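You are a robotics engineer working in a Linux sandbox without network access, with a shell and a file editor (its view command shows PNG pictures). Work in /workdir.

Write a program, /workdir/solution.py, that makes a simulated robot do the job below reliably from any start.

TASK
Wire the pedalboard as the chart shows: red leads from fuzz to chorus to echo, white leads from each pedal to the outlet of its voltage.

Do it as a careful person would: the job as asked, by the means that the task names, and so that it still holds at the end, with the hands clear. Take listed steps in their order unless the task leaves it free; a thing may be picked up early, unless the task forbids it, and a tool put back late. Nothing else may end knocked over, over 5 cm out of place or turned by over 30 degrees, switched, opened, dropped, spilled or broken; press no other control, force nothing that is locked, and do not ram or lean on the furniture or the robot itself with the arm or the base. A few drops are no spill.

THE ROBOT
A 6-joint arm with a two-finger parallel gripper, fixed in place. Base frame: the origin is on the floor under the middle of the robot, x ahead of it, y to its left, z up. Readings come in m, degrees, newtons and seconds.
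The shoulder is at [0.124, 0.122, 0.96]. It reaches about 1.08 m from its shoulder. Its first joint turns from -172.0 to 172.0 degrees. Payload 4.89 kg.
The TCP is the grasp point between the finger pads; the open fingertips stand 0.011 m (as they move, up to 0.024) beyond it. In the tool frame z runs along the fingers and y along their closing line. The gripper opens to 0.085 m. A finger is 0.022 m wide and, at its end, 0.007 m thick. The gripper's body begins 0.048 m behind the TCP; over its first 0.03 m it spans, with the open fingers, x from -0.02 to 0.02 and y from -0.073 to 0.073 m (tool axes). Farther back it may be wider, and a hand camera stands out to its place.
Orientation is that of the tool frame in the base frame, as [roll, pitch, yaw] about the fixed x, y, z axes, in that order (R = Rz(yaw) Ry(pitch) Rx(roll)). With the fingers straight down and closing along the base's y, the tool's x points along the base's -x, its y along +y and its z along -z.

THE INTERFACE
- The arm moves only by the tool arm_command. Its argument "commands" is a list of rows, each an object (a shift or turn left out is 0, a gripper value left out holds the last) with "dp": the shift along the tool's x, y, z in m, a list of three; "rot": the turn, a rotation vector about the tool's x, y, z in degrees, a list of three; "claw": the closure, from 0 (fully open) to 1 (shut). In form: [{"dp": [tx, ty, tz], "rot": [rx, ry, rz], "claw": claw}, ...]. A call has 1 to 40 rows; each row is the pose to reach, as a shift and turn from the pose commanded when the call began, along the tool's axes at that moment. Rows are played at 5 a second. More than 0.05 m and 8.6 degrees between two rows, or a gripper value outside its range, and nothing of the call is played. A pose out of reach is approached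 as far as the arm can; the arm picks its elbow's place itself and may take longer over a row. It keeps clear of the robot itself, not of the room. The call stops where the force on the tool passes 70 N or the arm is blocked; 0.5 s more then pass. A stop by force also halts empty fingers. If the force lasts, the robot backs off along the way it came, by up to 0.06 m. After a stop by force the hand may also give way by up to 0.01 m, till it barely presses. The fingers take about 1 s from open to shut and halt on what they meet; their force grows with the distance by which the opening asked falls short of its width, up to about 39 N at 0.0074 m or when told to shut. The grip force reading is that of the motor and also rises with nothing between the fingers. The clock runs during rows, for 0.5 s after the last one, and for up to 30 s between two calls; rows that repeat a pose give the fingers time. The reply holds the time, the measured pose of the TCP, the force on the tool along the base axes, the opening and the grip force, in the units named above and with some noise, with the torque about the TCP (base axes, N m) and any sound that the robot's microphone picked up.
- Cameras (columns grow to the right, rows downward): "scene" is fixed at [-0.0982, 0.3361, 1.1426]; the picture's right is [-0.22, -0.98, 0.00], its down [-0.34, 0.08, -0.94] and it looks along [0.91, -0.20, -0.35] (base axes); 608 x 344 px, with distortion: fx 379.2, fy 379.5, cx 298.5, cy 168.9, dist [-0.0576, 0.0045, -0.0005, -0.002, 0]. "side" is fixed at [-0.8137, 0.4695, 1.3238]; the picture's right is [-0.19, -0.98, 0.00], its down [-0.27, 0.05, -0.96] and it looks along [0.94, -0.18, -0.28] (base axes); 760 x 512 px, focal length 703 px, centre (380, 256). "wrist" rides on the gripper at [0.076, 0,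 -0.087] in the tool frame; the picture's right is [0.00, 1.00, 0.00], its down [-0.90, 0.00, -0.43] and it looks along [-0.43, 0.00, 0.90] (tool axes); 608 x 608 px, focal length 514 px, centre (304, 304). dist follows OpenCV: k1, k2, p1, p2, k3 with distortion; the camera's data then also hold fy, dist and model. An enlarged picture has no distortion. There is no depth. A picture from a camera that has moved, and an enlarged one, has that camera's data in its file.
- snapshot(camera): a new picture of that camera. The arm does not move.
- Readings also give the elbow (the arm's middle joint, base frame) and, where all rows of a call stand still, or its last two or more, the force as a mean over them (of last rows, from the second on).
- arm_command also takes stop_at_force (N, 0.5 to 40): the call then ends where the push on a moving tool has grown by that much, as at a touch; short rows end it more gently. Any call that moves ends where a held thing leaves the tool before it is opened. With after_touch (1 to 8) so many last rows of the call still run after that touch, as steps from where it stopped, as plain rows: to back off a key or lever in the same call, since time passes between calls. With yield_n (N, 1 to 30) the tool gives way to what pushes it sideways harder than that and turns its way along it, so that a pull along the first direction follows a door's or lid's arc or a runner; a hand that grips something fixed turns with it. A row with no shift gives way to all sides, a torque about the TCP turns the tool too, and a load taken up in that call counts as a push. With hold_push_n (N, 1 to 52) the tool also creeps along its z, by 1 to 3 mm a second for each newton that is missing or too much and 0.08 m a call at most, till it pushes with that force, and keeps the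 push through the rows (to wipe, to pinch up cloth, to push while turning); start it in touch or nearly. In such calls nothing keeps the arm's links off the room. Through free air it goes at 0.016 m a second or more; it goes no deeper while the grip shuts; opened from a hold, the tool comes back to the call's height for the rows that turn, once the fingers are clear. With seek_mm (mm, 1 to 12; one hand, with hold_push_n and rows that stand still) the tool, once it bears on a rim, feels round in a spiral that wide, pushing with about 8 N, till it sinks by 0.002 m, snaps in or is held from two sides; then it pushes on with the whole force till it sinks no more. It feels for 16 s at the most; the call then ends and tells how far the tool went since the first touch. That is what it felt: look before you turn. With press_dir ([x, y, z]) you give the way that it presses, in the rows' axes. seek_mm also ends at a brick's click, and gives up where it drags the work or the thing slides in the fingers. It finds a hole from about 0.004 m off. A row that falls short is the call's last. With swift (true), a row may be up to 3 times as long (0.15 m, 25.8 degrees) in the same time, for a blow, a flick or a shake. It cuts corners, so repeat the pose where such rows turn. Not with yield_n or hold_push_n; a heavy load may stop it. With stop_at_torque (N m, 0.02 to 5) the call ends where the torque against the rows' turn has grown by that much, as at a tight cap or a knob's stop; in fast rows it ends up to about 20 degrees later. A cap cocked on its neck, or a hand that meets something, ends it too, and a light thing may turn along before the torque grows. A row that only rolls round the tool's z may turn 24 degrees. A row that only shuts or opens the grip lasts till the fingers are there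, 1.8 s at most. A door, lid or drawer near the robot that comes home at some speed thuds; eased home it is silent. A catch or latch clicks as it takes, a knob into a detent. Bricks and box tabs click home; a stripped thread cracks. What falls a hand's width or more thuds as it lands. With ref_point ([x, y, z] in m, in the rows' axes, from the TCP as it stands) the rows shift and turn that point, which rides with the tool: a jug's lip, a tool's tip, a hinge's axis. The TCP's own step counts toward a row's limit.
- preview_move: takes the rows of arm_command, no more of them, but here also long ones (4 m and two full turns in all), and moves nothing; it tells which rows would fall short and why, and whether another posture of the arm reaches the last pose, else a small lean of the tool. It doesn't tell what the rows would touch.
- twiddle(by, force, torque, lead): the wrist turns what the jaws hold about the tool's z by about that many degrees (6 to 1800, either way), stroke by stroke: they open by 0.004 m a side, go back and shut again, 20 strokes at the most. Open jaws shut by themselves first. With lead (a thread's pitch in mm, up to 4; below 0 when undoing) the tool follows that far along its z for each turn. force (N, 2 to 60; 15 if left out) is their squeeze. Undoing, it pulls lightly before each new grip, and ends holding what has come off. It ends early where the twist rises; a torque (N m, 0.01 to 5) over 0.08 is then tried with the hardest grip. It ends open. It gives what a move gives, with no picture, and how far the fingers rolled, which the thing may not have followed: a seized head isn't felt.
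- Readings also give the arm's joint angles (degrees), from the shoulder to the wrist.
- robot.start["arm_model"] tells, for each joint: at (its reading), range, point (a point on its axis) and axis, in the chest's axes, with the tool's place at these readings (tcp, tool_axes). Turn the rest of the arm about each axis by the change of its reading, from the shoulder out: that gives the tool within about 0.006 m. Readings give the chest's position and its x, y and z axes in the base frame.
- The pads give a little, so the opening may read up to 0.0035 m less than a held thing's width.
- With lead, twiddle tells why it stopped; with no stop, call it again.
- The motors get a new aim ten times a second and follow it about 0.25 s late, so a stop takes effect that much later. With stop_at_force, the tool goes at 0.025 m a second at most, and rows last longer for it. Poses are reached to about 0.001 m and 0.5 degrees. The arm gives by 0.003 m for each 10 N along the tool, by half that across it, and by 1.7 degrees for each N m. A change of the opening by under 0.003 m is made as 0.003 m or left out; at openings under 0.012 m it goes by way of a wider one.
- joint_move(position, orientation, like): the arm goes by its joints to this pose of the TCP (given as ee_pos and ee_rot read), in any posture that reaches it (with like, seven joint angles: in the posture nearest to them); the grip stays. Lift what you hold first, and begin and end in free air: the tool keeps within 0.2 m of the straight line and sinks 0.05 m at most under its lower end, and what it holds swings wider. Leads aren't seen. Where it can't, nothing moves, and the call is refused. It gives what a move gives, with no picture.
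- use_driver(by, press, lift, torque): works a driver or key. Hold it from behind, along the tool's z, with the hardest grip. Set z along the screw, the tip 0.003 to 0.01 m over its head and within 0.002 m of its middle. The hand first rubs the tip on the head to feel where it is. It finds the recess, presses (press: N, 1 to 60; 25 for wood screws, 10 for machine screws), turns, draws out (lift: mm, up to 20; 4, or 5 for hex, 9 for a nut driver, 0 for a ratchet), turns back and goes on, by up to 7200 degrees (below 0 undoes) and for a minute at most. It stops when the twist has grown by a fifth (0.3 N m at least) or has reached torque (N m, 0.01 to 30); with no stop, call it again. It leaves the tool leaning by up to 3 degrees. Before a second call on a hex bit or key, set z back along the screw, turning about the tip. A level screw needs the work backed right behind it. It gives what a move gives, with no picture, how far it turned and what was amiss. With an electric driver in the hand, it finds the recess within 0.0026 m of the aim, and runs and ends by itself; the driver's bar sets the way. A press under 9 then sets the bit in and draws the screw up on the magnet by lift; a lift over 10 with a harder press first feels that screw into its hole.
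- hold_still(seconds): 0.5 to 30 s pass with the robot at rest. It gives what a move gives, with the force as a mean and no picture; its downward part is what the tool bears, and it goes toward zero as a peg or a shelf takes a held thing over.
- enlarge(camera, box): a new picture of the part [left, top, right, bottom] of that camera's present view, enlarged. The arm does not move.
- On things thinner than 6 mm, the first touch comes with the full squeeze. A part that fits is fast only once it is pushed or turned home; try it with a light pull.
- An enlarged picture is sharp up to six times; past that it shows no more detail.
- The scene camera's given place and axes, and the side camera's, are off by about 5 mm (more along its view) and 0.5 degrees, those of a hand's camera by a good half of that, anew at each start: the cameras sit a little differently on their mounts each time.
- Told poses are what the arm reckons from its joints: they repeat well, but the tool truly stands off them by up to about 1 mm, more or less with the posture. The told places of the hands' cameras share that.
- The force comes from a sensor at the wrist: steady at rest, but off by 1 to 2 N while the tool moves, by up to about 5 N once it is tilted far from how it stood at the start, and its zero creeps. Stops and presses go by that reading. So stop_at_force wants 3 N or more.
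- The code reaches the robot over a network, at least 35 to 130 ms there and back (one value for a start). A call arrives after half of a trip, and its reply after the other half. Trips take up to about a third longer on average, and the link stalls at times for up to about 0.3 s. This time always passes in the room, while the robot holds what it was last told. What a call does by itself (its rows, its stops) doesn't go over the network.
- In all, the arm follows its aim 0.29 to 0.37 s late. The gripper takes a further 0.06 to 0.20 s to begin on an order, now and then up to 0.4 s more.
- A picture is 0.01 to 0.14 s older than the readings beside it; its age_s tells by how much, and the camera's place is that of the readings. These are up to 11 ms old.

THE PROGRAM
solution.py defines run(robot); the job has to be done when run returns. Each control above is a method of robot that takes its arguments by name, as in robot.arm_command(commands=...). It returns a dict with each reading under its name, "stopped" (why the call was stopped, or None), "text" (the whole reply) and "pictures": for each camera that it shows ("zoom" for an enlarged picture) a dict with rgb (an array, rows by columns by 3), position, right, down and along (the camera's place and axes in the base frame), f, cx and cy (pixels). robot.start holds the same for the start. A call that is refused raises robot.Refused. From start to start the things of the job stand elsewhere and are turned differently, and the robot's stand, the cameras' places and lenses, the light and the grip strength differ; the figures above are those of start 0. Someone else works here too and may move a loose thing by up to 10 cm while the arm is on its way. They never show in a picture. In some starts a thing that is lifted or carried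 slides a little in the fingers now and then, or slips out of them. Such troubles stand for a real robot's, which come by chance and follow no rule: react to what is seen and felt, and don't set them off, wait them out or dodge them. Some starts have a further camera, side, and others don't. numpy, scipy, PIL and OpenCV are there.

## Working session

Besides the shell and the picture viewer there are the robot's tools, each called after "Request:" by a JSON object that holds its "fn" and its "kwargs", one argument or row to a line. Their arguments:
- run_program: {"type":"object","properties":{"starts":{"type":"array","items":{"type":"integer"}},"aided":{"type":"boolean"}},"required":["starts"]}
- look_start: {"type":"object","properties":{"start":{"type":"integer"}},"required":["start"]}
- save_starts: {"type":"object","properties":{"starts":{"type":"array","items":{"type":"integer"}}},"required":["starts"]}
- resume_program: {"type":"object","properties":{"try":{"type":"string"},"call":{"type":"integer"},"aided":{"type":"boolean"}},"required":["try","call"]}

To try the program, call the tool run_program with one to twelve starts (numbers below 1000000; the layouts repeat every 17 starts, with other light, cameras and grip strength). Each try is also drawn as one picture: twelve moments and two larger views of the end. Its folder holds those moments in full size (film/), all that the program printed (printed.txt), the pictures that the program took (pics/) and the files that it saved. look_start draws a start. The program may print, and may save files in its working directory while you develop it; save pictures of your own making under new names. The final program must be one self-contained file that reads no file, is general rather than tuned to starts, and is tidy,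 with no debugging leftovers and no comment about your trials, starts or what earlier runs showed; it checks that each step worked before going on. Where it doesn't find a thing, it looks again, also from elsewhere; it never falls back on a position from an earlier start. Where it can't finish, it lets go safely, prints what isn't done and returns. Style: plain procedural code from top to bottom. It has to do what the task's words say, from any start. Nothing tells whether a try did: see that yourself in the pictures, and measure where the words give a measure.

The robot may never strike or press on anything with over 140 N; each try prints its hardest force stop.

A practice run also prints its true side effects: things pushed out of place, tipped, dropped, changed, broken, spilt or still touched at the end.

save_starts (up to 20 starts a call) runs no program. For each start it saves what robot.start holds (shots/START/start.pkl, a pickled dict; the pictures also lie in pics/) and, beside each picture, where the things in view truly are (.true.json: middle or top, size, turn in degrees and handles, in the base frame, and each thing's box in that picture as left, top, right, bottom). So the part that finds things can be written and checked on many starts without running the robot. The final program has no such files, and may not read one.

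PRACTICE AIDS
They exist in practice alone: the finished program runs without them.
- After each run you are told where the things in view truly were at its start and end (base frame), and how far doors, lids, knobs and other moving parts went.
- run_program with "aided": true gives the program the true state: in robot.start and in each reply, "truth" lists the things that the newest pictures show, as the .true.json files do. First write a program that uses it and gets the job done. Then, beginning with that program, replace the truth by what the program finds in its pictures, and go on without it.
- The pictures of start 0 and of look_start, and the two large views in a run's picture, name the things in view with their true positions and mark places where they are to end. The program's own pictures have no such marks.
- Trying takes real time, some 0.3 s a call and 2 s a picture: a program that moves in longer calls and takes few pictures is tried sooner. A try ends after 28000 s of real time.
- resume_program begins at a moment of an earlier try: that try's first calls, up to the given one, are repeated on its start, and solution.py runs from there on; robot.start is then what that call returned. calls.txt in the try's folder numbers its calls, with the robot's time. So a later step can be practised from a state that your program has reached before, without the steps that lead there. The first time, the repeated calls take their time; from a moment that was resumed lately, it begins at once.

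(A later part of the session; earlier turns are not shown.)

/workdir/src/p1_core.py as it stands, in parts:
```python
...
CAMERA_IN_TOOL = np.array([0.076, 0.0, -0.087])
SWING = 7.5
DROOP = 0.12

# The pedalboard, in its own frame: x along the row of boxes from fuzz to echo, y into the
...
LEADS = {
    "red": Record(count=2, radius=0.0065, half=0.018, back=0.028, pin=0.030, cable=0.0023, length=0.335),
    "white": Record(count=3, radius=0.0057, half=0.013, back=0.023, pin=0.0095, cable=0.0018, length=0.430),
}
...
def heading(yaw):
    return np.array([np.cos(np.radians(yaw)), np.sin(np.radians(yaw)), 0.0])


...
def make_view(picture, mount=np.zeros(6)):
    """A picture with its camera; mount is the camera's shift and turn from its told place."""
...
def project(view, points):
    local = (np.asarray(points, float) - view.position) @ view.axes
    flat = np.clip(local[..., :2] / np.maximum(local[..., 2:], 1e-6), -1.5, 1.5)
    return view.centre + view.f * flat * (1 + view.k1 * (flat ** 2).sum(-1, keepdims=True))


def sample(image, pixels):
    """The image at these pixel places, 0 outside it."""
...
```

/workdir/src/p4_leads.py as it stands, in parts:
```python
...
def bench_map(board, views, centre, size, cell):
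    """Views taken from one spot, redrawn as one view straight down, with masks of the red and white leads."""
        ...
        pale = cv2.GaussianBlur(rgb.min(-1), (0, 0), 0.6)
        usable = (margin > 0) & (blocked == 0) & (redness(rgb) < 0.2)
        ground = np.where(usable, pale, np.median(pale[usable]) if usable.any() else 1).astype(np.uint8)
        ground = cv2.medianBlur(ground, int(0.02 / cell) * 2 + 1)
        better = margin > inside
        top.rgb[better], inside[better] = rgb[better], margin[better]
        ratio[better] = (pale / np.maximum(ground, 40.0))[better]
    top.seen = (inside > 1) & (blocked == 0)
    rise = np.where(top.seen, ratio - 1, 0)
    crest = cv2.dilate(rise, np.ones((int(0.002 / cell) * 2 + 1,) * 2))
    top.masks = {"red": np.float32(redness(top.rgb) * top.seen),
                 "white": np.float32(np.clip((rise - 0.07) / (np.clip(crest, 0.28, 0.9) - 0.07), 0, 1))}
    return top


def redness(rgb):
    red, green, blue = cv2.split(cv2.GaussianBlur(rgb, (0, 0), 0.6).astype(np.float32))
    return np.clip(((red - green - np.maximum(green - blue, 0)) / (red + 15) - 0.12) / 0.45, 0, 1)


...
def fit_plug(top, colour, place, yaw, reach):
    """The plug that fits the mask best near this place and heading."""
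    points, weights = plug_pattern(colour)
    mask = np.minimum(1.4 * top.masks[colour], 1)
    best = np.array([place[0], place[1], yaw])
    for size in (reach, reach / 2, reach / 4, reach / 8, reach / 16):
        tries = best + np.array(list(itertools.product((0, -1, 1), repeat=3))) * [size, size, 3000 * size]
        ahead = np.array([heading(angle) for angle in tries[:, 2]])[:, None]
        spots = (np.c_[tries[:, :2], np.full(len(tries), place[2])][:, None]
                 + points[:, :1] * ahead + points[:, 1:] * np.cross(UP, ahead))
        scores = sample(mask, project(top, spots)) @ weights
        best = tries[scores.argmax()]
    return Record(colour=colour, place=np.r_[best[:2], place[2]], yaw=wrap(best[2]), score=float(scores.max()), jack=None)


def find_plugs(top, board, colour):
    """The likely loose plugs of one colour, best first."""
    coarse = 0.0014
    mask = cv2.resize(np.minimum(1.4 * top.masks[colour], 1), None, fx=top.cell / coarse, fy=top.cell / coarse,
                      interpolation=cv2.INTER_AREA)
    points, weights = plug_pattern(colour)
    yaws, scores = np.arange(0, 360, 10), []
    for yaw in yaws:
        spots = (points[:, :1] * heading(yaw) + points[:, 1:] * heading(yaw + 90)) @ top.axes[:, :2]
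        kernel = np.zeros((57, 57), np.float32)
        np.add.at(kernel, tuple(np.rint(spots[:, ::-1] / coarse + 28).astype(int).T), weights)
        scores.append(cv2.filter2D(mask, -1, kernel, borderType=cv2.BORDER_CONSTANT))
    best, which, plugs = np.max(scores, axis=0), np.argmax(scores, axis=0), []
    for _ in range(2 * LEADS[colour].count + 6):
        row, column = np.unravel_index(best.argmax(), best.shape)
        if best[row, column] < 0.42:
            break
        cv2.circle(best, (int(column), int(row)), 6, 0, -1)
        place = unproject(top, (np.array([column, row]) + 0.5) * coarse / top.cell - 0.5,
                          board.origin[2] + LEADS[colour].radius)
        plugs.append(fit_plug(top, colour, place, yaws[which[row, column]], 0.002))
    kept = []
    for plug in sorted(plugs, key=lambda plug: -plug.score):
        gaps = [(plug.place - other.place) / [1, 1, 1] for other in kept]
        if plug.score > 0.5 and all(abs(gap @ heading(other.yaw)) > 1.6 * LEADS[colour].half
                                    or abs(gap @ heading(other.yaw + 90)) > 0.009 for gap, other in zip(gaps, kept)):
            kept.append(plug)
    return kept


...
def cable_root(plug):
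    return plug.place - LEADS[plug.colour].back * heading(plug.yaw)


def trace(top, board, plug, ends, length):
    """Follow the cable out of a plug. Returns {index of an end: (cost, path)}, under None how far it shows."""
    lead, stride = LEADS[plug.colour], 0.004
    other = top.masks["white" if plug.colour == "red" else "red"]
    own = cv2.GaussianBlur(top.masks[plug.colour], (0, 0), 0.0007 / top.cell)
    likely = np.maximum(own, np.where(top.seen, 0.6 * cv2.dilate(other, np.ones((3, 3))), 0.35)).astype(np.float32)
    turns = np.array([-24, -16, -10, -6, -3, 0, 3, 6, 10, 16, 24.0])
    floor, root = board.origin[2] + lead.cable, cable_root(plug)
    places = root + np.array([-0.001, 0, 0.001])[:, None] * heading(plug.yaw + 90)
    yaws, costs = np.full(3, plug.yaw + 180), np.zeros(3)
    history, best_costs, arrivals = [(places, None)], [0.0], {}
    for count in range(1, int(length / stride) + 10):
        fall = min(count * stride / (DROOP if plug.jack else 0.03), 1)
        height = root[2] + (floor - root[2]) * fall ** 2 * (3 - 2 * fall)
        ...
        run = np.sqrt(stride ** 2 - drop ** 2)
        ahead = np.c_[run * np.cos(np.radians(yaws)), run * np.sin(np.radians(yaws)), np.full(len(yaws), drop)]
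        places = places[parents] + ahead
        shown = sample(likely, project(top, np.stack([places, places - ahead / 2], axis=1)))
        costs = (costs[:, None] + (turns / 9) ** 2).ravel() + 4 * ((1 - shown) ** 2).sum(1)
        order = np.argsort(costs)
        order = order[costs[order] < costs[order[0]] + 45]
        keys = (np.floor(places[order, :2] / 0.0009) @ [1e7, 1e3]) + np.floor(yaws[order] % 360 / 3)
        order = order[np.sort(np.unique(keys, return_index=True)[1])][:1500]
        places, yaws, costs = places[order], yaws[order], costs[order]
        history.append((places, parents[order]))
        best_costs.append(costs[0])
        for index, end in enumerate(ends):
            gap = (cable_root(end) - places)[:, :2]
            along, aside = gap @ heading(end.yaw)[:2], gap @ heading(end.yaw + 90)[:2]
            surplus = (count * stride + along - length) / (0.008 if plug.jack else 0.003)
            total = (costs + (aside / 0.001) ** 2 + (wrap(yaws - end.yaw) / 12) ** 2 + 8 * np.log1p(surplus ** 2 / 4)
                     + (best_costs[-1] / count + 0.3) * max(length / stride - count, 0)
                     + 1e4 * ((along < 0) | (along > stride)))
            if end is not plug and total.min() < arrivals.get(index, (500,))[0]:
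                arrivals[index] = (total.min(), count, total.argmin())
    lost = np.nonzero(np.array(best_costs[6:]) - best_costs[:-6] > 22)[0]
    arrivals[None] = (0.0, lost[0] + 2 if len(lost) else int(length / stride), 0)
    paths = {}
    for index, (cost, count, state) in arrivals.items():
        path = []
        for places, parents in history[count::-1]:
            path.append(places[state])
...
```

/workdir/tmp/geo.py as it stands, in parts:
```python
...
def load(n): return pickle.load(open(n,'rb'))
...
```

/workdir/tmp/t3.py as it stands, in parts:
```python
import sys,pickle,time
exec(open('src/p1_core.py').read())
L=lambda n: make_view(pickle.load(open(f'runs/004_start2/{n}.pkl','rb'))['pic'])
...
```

```bash
cd /workdir/runs/005_start2; python3 -c "
import cv2,numpy as np
ims=[cv2.imread(f'{k}{c}.png') for k in '01' for c in 'cdfg']
cv2.imwrite('../../tmp/a.png',np.vstack([np.hstack(ims[:4]),np.hstack(ims[4:])]))"; sed -n 80,112p printed.txt; cat calls.txt | head -30 | cut -c1-200
```

```text
    power plug [0.611, -0.123, 0.746] -138.0 90
    pedalboard [0.673, 0.215, 0.781] -47.0 0
time_s: 28.1
ee_pos: [0.4809, 0.278, 0.8023]
ee_rot: [-179.4, 15.1, -137.0]
force: [0.1, -0.3, -1.4]
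mean force: [-4.62, -3.88, 0.26]
moment: [-0.14, 0.03, -0.03]
grip_width: 0.0124
grip_force: 30.8
joint angles: [14.7, 19.7, 0.0, 132.9, 166.2, 83.4, -27.4]
elbow: [0.1971, 0.0428, 1.36]
joints allow a turn about the tool's z of: [200.0, -140.0]
the tool went since the first touch: [0.0156, 0.0141, 0.0013]
chest position: [0.0002, -0.0, 0.9601]
chest axes: [[1.0, 0.0, 0.0], [0.0, 1.0, 0.0], [0.0, 0.0, 1.0]]
heard: snap
stopped in row 10: it sank and bears again, or is held from two sides; the commanded pose is now the measured one
along 0.04375205648333676 0.00035501815696318374 0.0013999999999999568
    patch plug [0.491, 0.287, 0.781] 92.0 90
    patch plug [0.654, 0.051, 0.747] 61.0 90
    patch plug [0.437, 0.234, 0.746] 45.0 90
    patch plug [0.725, -0.047, 0.746] 47.0 90
    power plug [0.281, 0.317, 0.746] -133.0 90
    power plug [0.582, -0.028, 0.746] 39.0 90
    power plug [0.385, 0.2, 0.746] -151.0 90
    power plug [0.726, -0.092, 0.746] -140.0 90
    power plug [0.296, 0.228, 0.746] -138.0 90
    power plug [0.611, -0.123, 0.746] -138.0 90
    pedalboard [0.673, 0.215, 0.781] -47.0 0
time_s: 29.9
ee_pos: [0.4808, 0.278, 0.8023]
ee_rot: [-179.4, 15.2, -137.0]
1 5.0 s arm_command
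2 6.6 s arm_command
3 6.6 s snapshot
4 8.2 s arm_command
5 9.4 s arm_command
6 11.2 s arm_command
7 11.3 s snapshot
8 12.9 s arm_command
9 13.0 s snapshot
10 16.6 s arm_command
11 18.1 s arm_command
12 18.2 s snapshot
13 18.4 s snapshot
14 20.8 s arm_command
15 20.9 s snapshot
16 28.1 s arm_command
17 28.1 s snapshot
18 29.9 s arm_command
19 31.5 s arm_command
20 31.7 s snapshot
21 35.5 s arm_command
22 37.1 s arm_command
23 37.2 s snapshot
24 38.8 s arm_command
25 40.0 s arm_command
26 41.9 s arm_command
27 42.0 s snapshot
28 43.6 s arm_command
29 43.7 s snapshot
30 47.3 s arm_command
```

View /workdir/tmp/a.png

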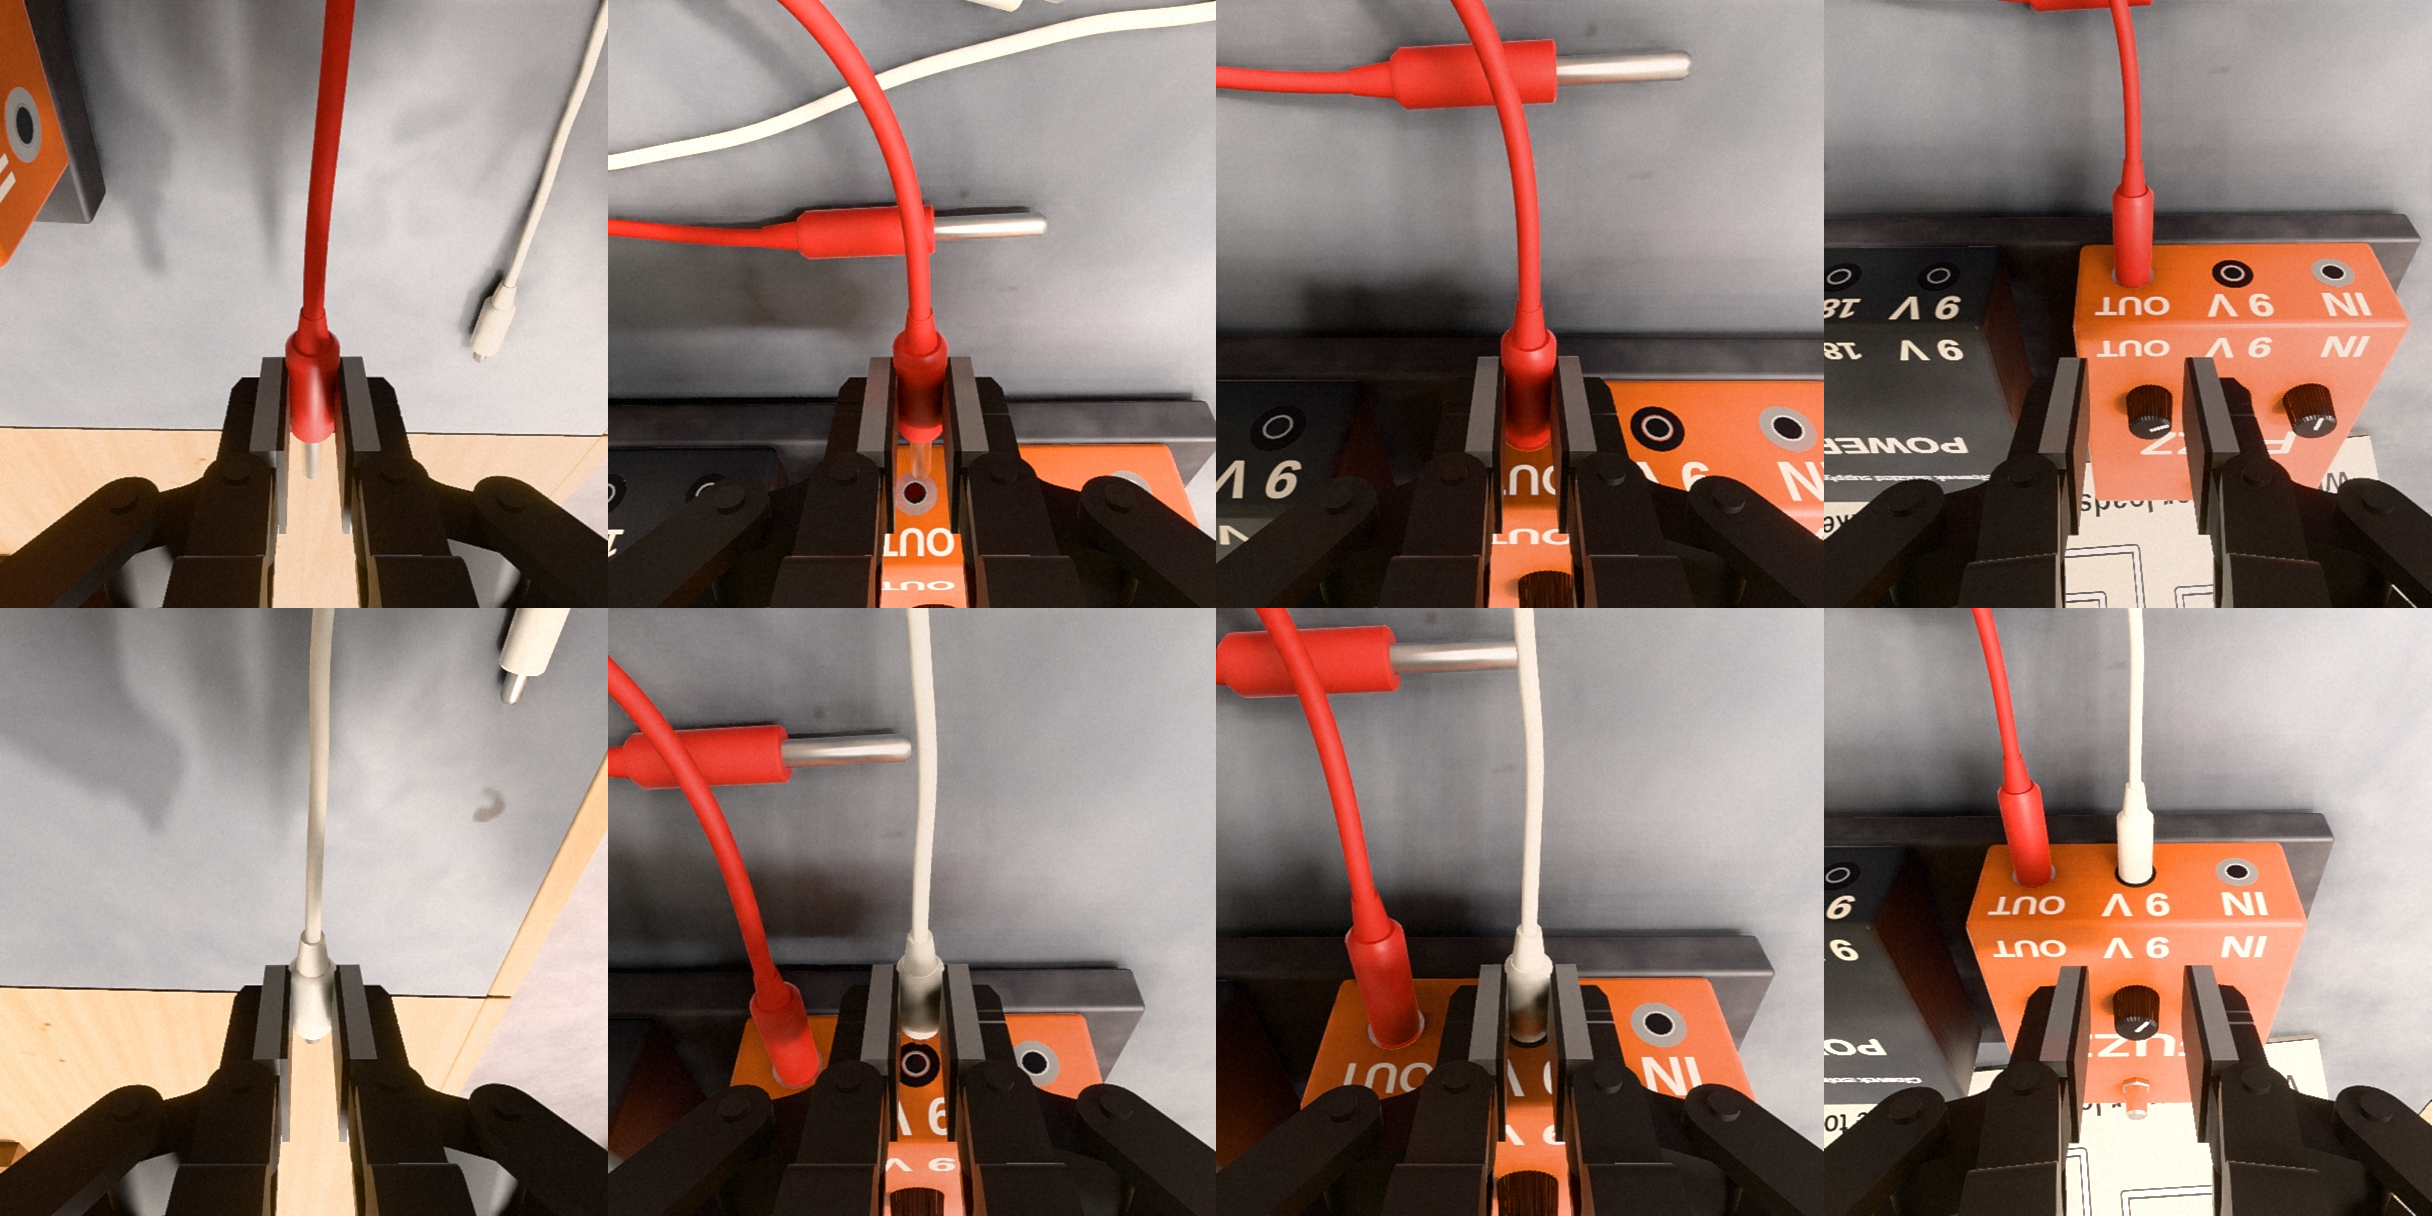

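```bash
cd /workdir; cat > tmp/t6.py <<'E'
import sys,pickle,time,glob
for f in ('p1_core','p2_arm','p3_board','p4_leads'): exec(open(f'src/{f}.py').read())
ims=[];err={'red':[],'white':[]}
for r in sorted(glob.glob('runs/008_*'),key=lambda s:int(s.split('start')[1])):
    d=pickle.load(open(r+'/data.pkl','rb'))
    b=Record(origin=d['board'][0]-[0,0,0.001],yaw=d['board'][1])
    for T,pic,place,ang in d['plugs']:
        col='red' if 'patch' in T['name'] else 'white'
        t=time.time()
        c0=np.array(T['centre'])
        top=bench_map(b,[make_view(pic,d['mount'])],c0,np.array([0.16,0.16]),0.00035)
        ps=find_plugs(top,b,col)
        k=LEADS[col]
        p=min(ps,key=lambda p:np.linalg.norm(p.place-c0))
        c=p.place+heading(p.yaw)*(k.half+k.pin-k.back)/2
        e=(1000*(c-c0)@heading(p.yaw),1000*(c-c0)@heading(p.yaw+90),(p.yaw-T['yaw']+45)%90-45,p.score,time.time()-t)
        err[col].append(e)
        im=top.rgb.copy()
        o=[(k.half,k.radius),(k.half,-k.radius),(-k.half,-k.radius),(-k.half,k.radius)]
        cv2.polylines(im,[np.int32(project(top,[p.place+x*heading(p.yaw)+y*heading(p.yaw+90) for x,y in o]))],True,(0,255,0),1)
        for x in (-k.back,k.half+k.pin): cv2.circle(im,tuple(np.int32(project(top,p.place+x*heading(p.yaw)))),1,(0,0,255),-1)
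        m=np.dstack([top.masks['red']*255,top.masks['white']*200,top.masks['white']*200+(~top.seen)*50]).astype(np.uint8)
        ims.append(np.vstack([im[130:330,60:400],m[130:330,60:400]]))
for c in err:
    print(c);print(np.round(np.mean(err[c],0),2),np.round(np.std(err[c],0),2))
cv2.imwrite('tmp/a.png',np.vstack([np.hstack(ims[i:i+6]) for i in range(0,18,6)])[:,:,::-1])
E
python3 tmp/t6.py
```

```text
red
[ 1.21  0.14 -0.5   0.95  0.17] [0.85 0.59 3.01 0.02 0.01]
white
[ 0.98 -0.11 -0.84  0.93  0.13] [0.9  0.58 6.47 0.05 0.02]
```

View /workdir/tmp/a.png

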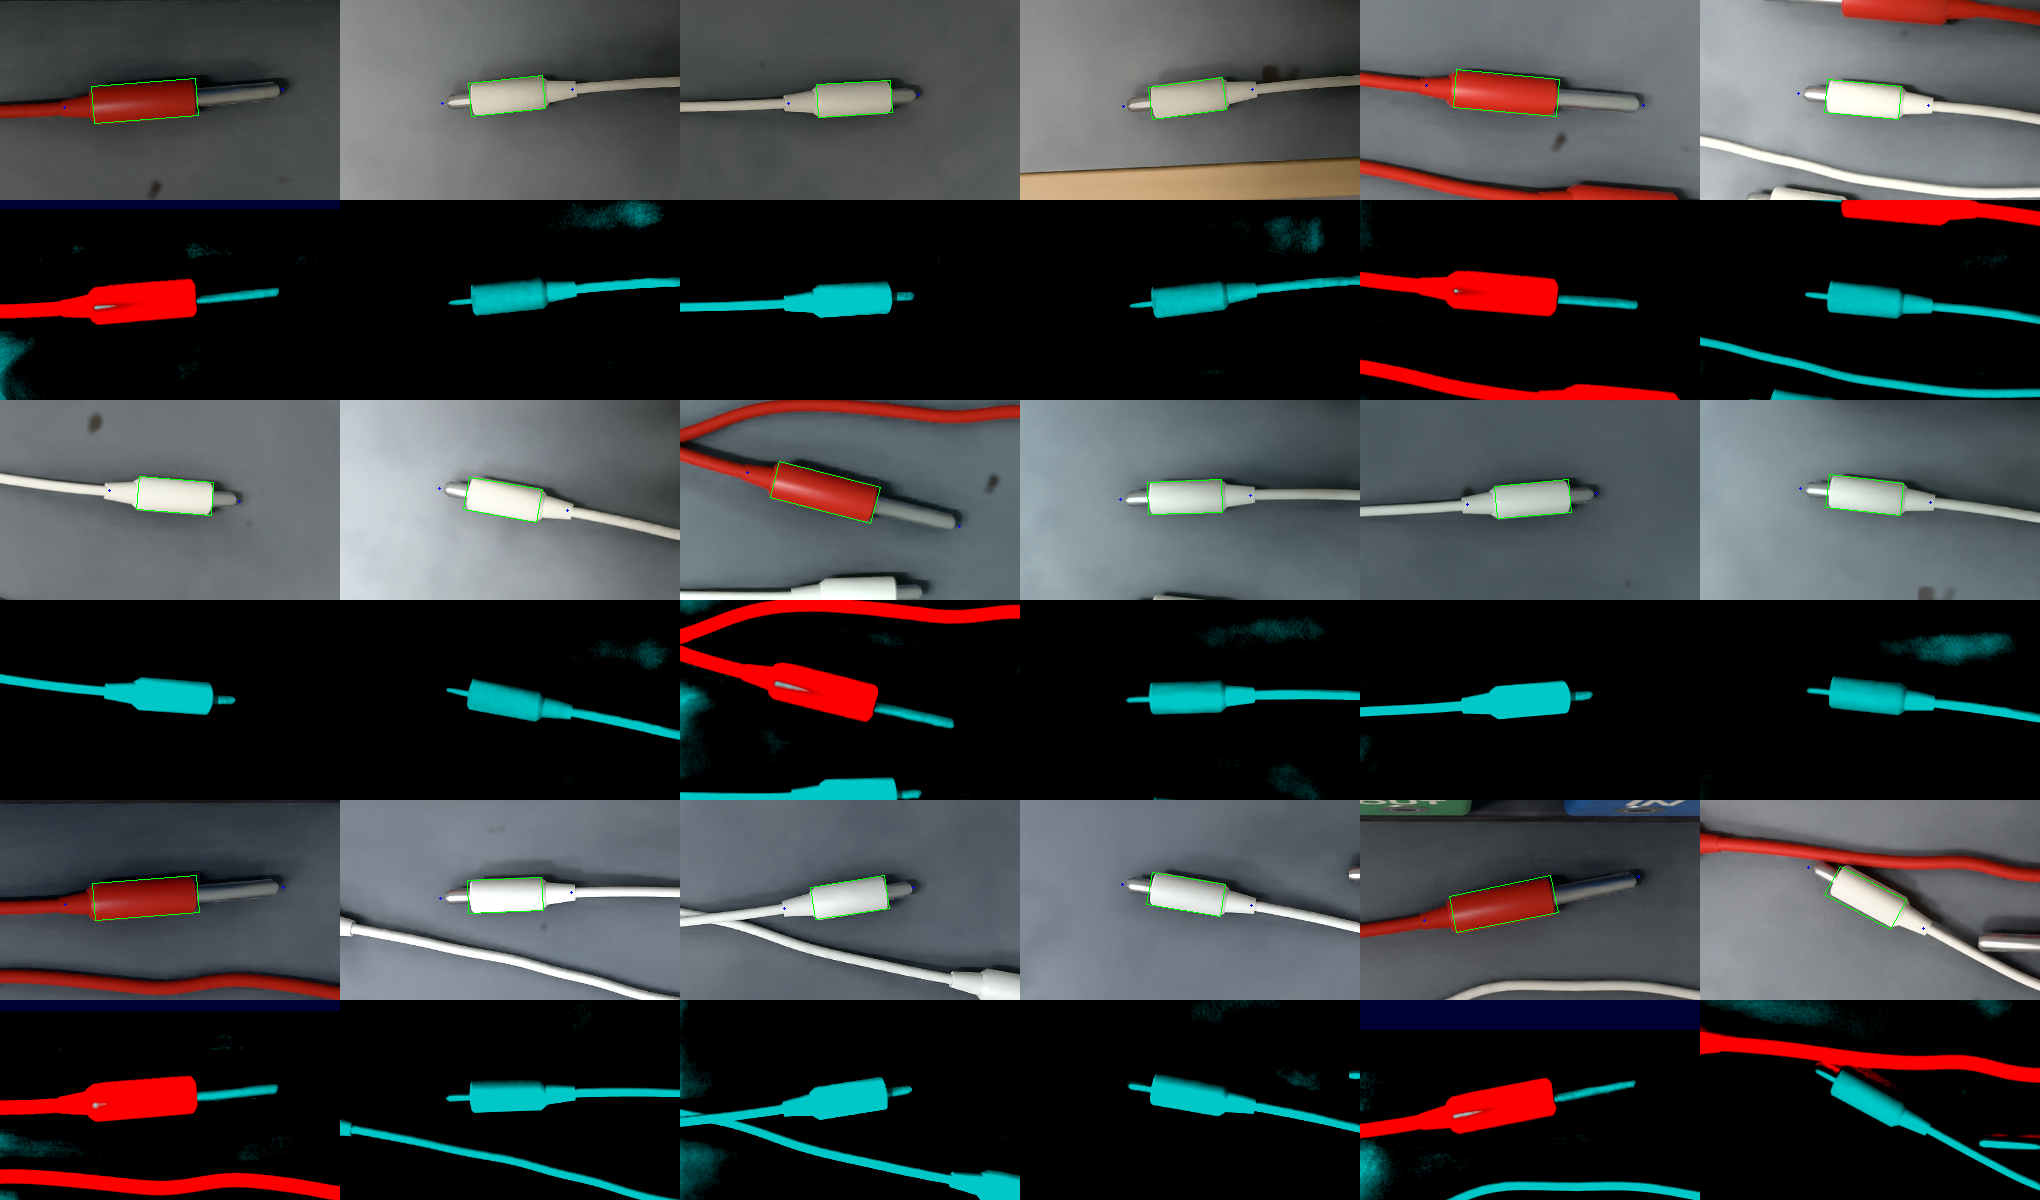

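```bash
cd /workdir; python3 - <<'E'
import re
s=open('src/p1_core.py').read()
s=s.replace("back=0.028, pin=0.030, cable=0.0023, length=0.335","back=0.029, pin=0.029, cable=0.0023, length=0.334")
s=s.replace("back=0.023, pin=0.0095, cable=0.0018, length=0.430","back=0.024, pin=0.0085, cable=0.0018, length=0.433")
s=s.replace("SWING = 7.5\nDROOP = 0.12\n","FINGER_TIP, FINGER_HALF, FINGER_THICKNESS = 0.024, 0.011, 0.007\nCARRY_HEIGHT = 0.058\nSWING = 7.5\nDROOP = 0.12\n")
open('src/p1_core.py','w').write(s)

s=open('src/p4_leads.py').read()
old=s[s.index("    rise = np.where(top.seen"):s.index("def redness")]
new='''    rise = ratio - 1
    crest = cv2.dilate(rise, square(0.002, cell))
    edges = cv2.dilate(cv2.morphologyEx(cv2.GaussianBlur(rise, (0, 0), 0.0005 / cell), cv2.MORPH_GRADIENT,
                                        square(0.0007, cell)), square(0.006, cell))
    white = np.clip((rise - 0.07) / (np.clip(crest, 0.28, 0.9) - 0.07), 0, 1) * np.clip(edges / 0.06 - 1, 0, 1)
    top.masks = {"red": np.float32(redness(top.rgb)), "white": np.float32(white)}
    top.clutter = np.float32((np.maximum(*top.masks.values()) > 0.5) & top.seen)
    return top


def square(reach, cell):
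    return np.ones((round(reach / cell) * 2 + 1,) * 2, np.uint8)


'''
s=s.replace(old,new)
s=s.replace('''    mask = np.minimum(1.4 * top.masks[colour], 1)
    best = np.array([place[0], place[1], yaw])
''','''    lead, sight = LEADS[colour], place - top.position
    bulge = np.sqrt(np.maximum(lead.radius ** 2 - points[:, 1] ** 2, 0)) * abs(sight @ heading(yaw) / sight[2])
    points[:, 0] += bulge * np.clip(points[:, 0] / lead.half, -1, 1)
    best = np.array([place[0], place[1], yaw])
''')
s=s.replace("scores = sample(mask, project(top, spots)) @ weights","scores = np.minimum(1.4 * sample(top.masks[colour], project(top, spots)), 1) @ weights")
s=s.replace('''mask = cv2.resize(np.minimum(1.4 * top.masks[colour], 1), None, fx=top.cell / coarse, fy=top.cell / coarse,
                      interpolation=cv2.INTER_AREA)''','''mask = cv2.resize(np.minimum(1.4 * top.masks[colour], 1) * top.seen, None, fx=top.cell / coarse,
                      fy=top.cell / coarse, interpolation=cv2.INTER_AREA)''')
s=s.replace("[(plug.place - other.place) / [1, 1, 1] for other in kept]","[plug.place - other.place for other in kept]")
s=s.replace("likely = np.maximum(own, np.where(top.seen, 0.6 * cv2.dilate(other, np.ones((3, 3))), 0.35)).astype(np.float32)","likely = np.where(top.seen, np.maximum(own, 0.6 * cv2.dilate(other, np.ones((3, 3)))), 0.35).astype(np.float32)")
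s=s.replace("[1])][:1500]","[1])][:700]")
s=s.replace('''        for index, end in enumerate(ends):
            gap = (cable_root(end) - places)[:, :2]
''','''        for index, end in enumerate(ends):
            if end is plug or count * stride < 0.6 * length:
                continue
            gap = (cable_root(end) - places)[:, :2]
''').replace("if end is not plug and total.min() <","if total.min() <")
open('src/p4_leads.py','w').write(s)
E
python3 tmp/t6.py; cp tmp/a.png tmp/b.png; python3 tmp/t5.py
```

```text
red
[-0.24  0.27 -0.42  0.95  0.19] [0.88 0.65 2.86 0.02 0.01]
white
[-0.51 -0.14 -0.89  0.92  0.14] [0.77 0.56 6.42 0.05 0.02]
0 0.4
  scores [0.92, 0.9, 0.89, 0.86]
     red [4, 5] ok 0.3326 22 155 [(-1.1, 0.1), (2.3, 1.1)]
     red [1, 2] ok 0.3325 26 152 [(-1.1, 0.3), (2.1, 0.9)]
  scores [0.96, 0.94, 0.93, 0.89, 0.85, 0.8, 0.74, 0.73, 0.72]
     white [8, 7] ok 0.4296 34 139 [(1.8, -0.1), (-1.9, 0.8)]
     white [10, 11] ok 0.4294 34 142 [(-1.9, 0.3), (1.6, 0.4)]
     white [13, 14] ok 0.4288 52 123 [(-3.0, 1.5), (1.7, -0.3)]
   t 4.8
1 0.3
  scores [0.91, 0.89, 0.89, 0.88]
     red [4, 5] ok 0.3323 24 153 [(1.4, -2.1), (-0.8, 1.9)]
     red [1, 2] ok 0.3325 26 153 [(1.1, -3.0), (-0.7, 1.7)]
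  scores [0.94, 0.94, 0.9, 0.87, 0.87, 0.85, 0.78, 0.73, 0.7]
     white [8, 7] ok 0.4294 37 27 [(-1.7, 0.8), (0.9, -1.4)]
     white [10, 11] ok 0.4288 37 27 [(1.5, -1.7), (-1.3, 1.0)]
     white [14, 13] ok 0.4292 44 136 [(-1.9, 0.5), (1.2, -1.2)]
   t 4.7
3 0.3
  scores [0.89, 0.87, 0.86, 0.81, 0.7, 0.67]
     red [1, 2] ok 0.3324 26 153 [(0.1, 0.1), (1.0, -0.8)]
     red [5, 4] ok 0.3324 35 52 [(-0.2, -1.3), (0.7, -0.0)]
  scores [0.96, 0.95, 0.94, 0.92, 0.9, 0.86, 0.77, 0.75, 0.72]
     white [10, 11] ok 0.429 21 153 [(-0.0, 0.0), (-1.3, -1.8)]
     white [7, 8] ok 0.4292 23 152 [(0.4, -0.2), (-1.1, -1.1)]
     white [13, 14] ok 0.4289 29 145 [(0.3, -0.1), (-1.0, -0.9)]
   t 5.1
4 0.3
  scores [0.89, 0.87, 0.87, 0.86]
     red [1, 2] ok 0.3323 26 152 [(0.6, 1.3), (0.1, 0.5)]
     red [5, 4] ok 0.3328 27 153 [(0.9, 0.3), (1.5, 0.7)]
  scores [0.96, 0.95, 0.95, 0.95, 0.92, 0.84, 0.76, 0.73]
     white [7, 8] ok 0.4319 17 156 [(0.5, 1.1), (0.2, -0.6)]
     white [14, 13] ok 0.4296 20 153 [(-0.0, -0.1), (0.1, 1.4)]
     white [11, 10] ok 0.4293 29 145 [(-0.1, -1.2), (-0.2, 2.4)]
   t 4.5
7 0.3
  scores [0.88, 0.87, 0.86, 0.85]
     red [1, 2] ok 0.3328 27 152 [(0.4, 0.3), (1.7, -1.8)]
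     red [5, 4] ok 0.3327 28 152 [(0.9, -1.1), (0.3, 1.1)]
  scores [0.95, 0.93, 0.93, 0.88, 0.87, 0.86, 0.74, 0.74, 0.73]
     white [11, 10] ok 0.4319 28 147 [(-0.0, -1.4), (0.5, 0.8)]
     white [13, 14] ok 0.4319 31 143 [(0.3, 0.7), (0.4, -2.5)]
     white [7, 8] ok 0.4321 34 142 [(0.9, 1.4), (0.6, -1.5)]
   t 4.8
9 0.3
  scores [0.91, 0.9, 0.88, 0.86]
     red [4, 5] ok 0.3325 23 154 [(-0.7, 1.4), (1.9, 0.2)]
     red [1, 2] ok 0.3324 27 151 [(-1.7, 1.2), (1.7, -0.9)]
  scores [0.96, 0.94, 0.94, 0.93, 0.92, 0.89, 0.78, 0.77, 0.73, 0.71, 0.71]
     white [8, 7] ok 0.4294 18 157 [(1.9, -0.4), (-1.2, 1.0)]
     white [11, 10] ok 0.432 25 151 [(1.9, 0.7), (-0.6, -0.1)]
     white [13, 14] ok 0.4294 22 151 [(-1.7, 1.1), (2.2, -0.1)]
   t 4.8
10 0.3
  scores [0.93, 0.91, 0.91, 0.9]
     red [5, 4] ok 0.3322 22 154 [(1.6, 1.9), (-2.0, -2.2)]
     red [1, 2] ok 0.3324 86 91 [(-0.6, -2.6), (1.7, 1.8)]
  scores [0.95, 0.95, 0.91, 0.9, 0.89, 0.85, 0.78, 0.76, 0.74]
     white [11, 10] ok 0.4289 32 86 [(1.3, 1.0), (-2.4, -1.1)]
     white [7, 8] ok 0.4289 37 82 [(-1.3, -1.2), (0.4, 1.4)]
     white [13, 14] ok 0.4284 47 72 [(-2.4, -1.9), (1.0, 1.4)]
   t 5.1
12 0.3
  scores [0.92, 0.9, 0.9, 0.89]
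     red [4, 5] ok 0.3323 23 154 [(1.1, -0.1), (-0.8, 2.0)]
     red [1, 2] ok 0.3322 25 153 [(1.2, -0.1), (-0.5, 1.3)]
  scores [0.96, 0.95, 0.95, 0.9, 0.89, 0.85, 0.79, 0.74]
     white [7, 8] ok 0.429 27 146 [(0.4, 0.5), (-1.5, 1.2)]
     white [10, 11] ok 0.4288 29 145 [(0.1, 0.5), (-1.7, 1.2)]
     white [13, 14] ok 0.4288 37 137 [(-0.0, 1.0), (-1.4, 1.0)]
   t 5.0
13 0.3
  scores [0.93, 0.91, 0.9, 0.81]
     red [5, 4] ok 0.3325 24 152 [(1.0, -0.3), (0.2, 1.2)]
     red [2, 1] ok 0.3324 31 146 [(0.8, -0.9), (-0.4, 1.0)]
  scores [0.96, 0.96, 0.92, 0.89, 0.85, 0.8, 0.78, 0.72]
     white [11, 10] ok 0.4294 26 83 [(-0.5, -0.8), (-0.2, 1.2)]
     white [14, 13] ok 0.4295 34 74 [(0.2, -0.4), (-0.3, 0.6)]
     white [7, 8] ok 0.4327 50 59 [(-0.1, 1.5), (0.6, -0.4)]
   t 4.9
15 0.3
  scores [0.91, 0.91, 0.89, 0.87]
     red [5, 4] ok 0.3323 22 155 [(-0.6, -1.6), (1.3, 0.7)]
     red [1, 2] ok 0.3324 26 153 [(1.5, 1.1), (-0.8, -1.7)]
  scores [0.96, 0.95, 0.94, 0.87, 0.85, 0.85, 0.78, 0.76, 0.76, 0.71]
     white [14, 13] ok 0.4292 27 147 [(-2.0, -1.5), (1.1, 1.4)]
     white [7, 8] ok 0.4292 38 135 [(1.0, 1.7), (-0.6, -1.9)]
     white [10, 11] ok 0.429 28 136 [(0.7, 1.3), (-2.1, -1.9)]
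   t 5.0
```

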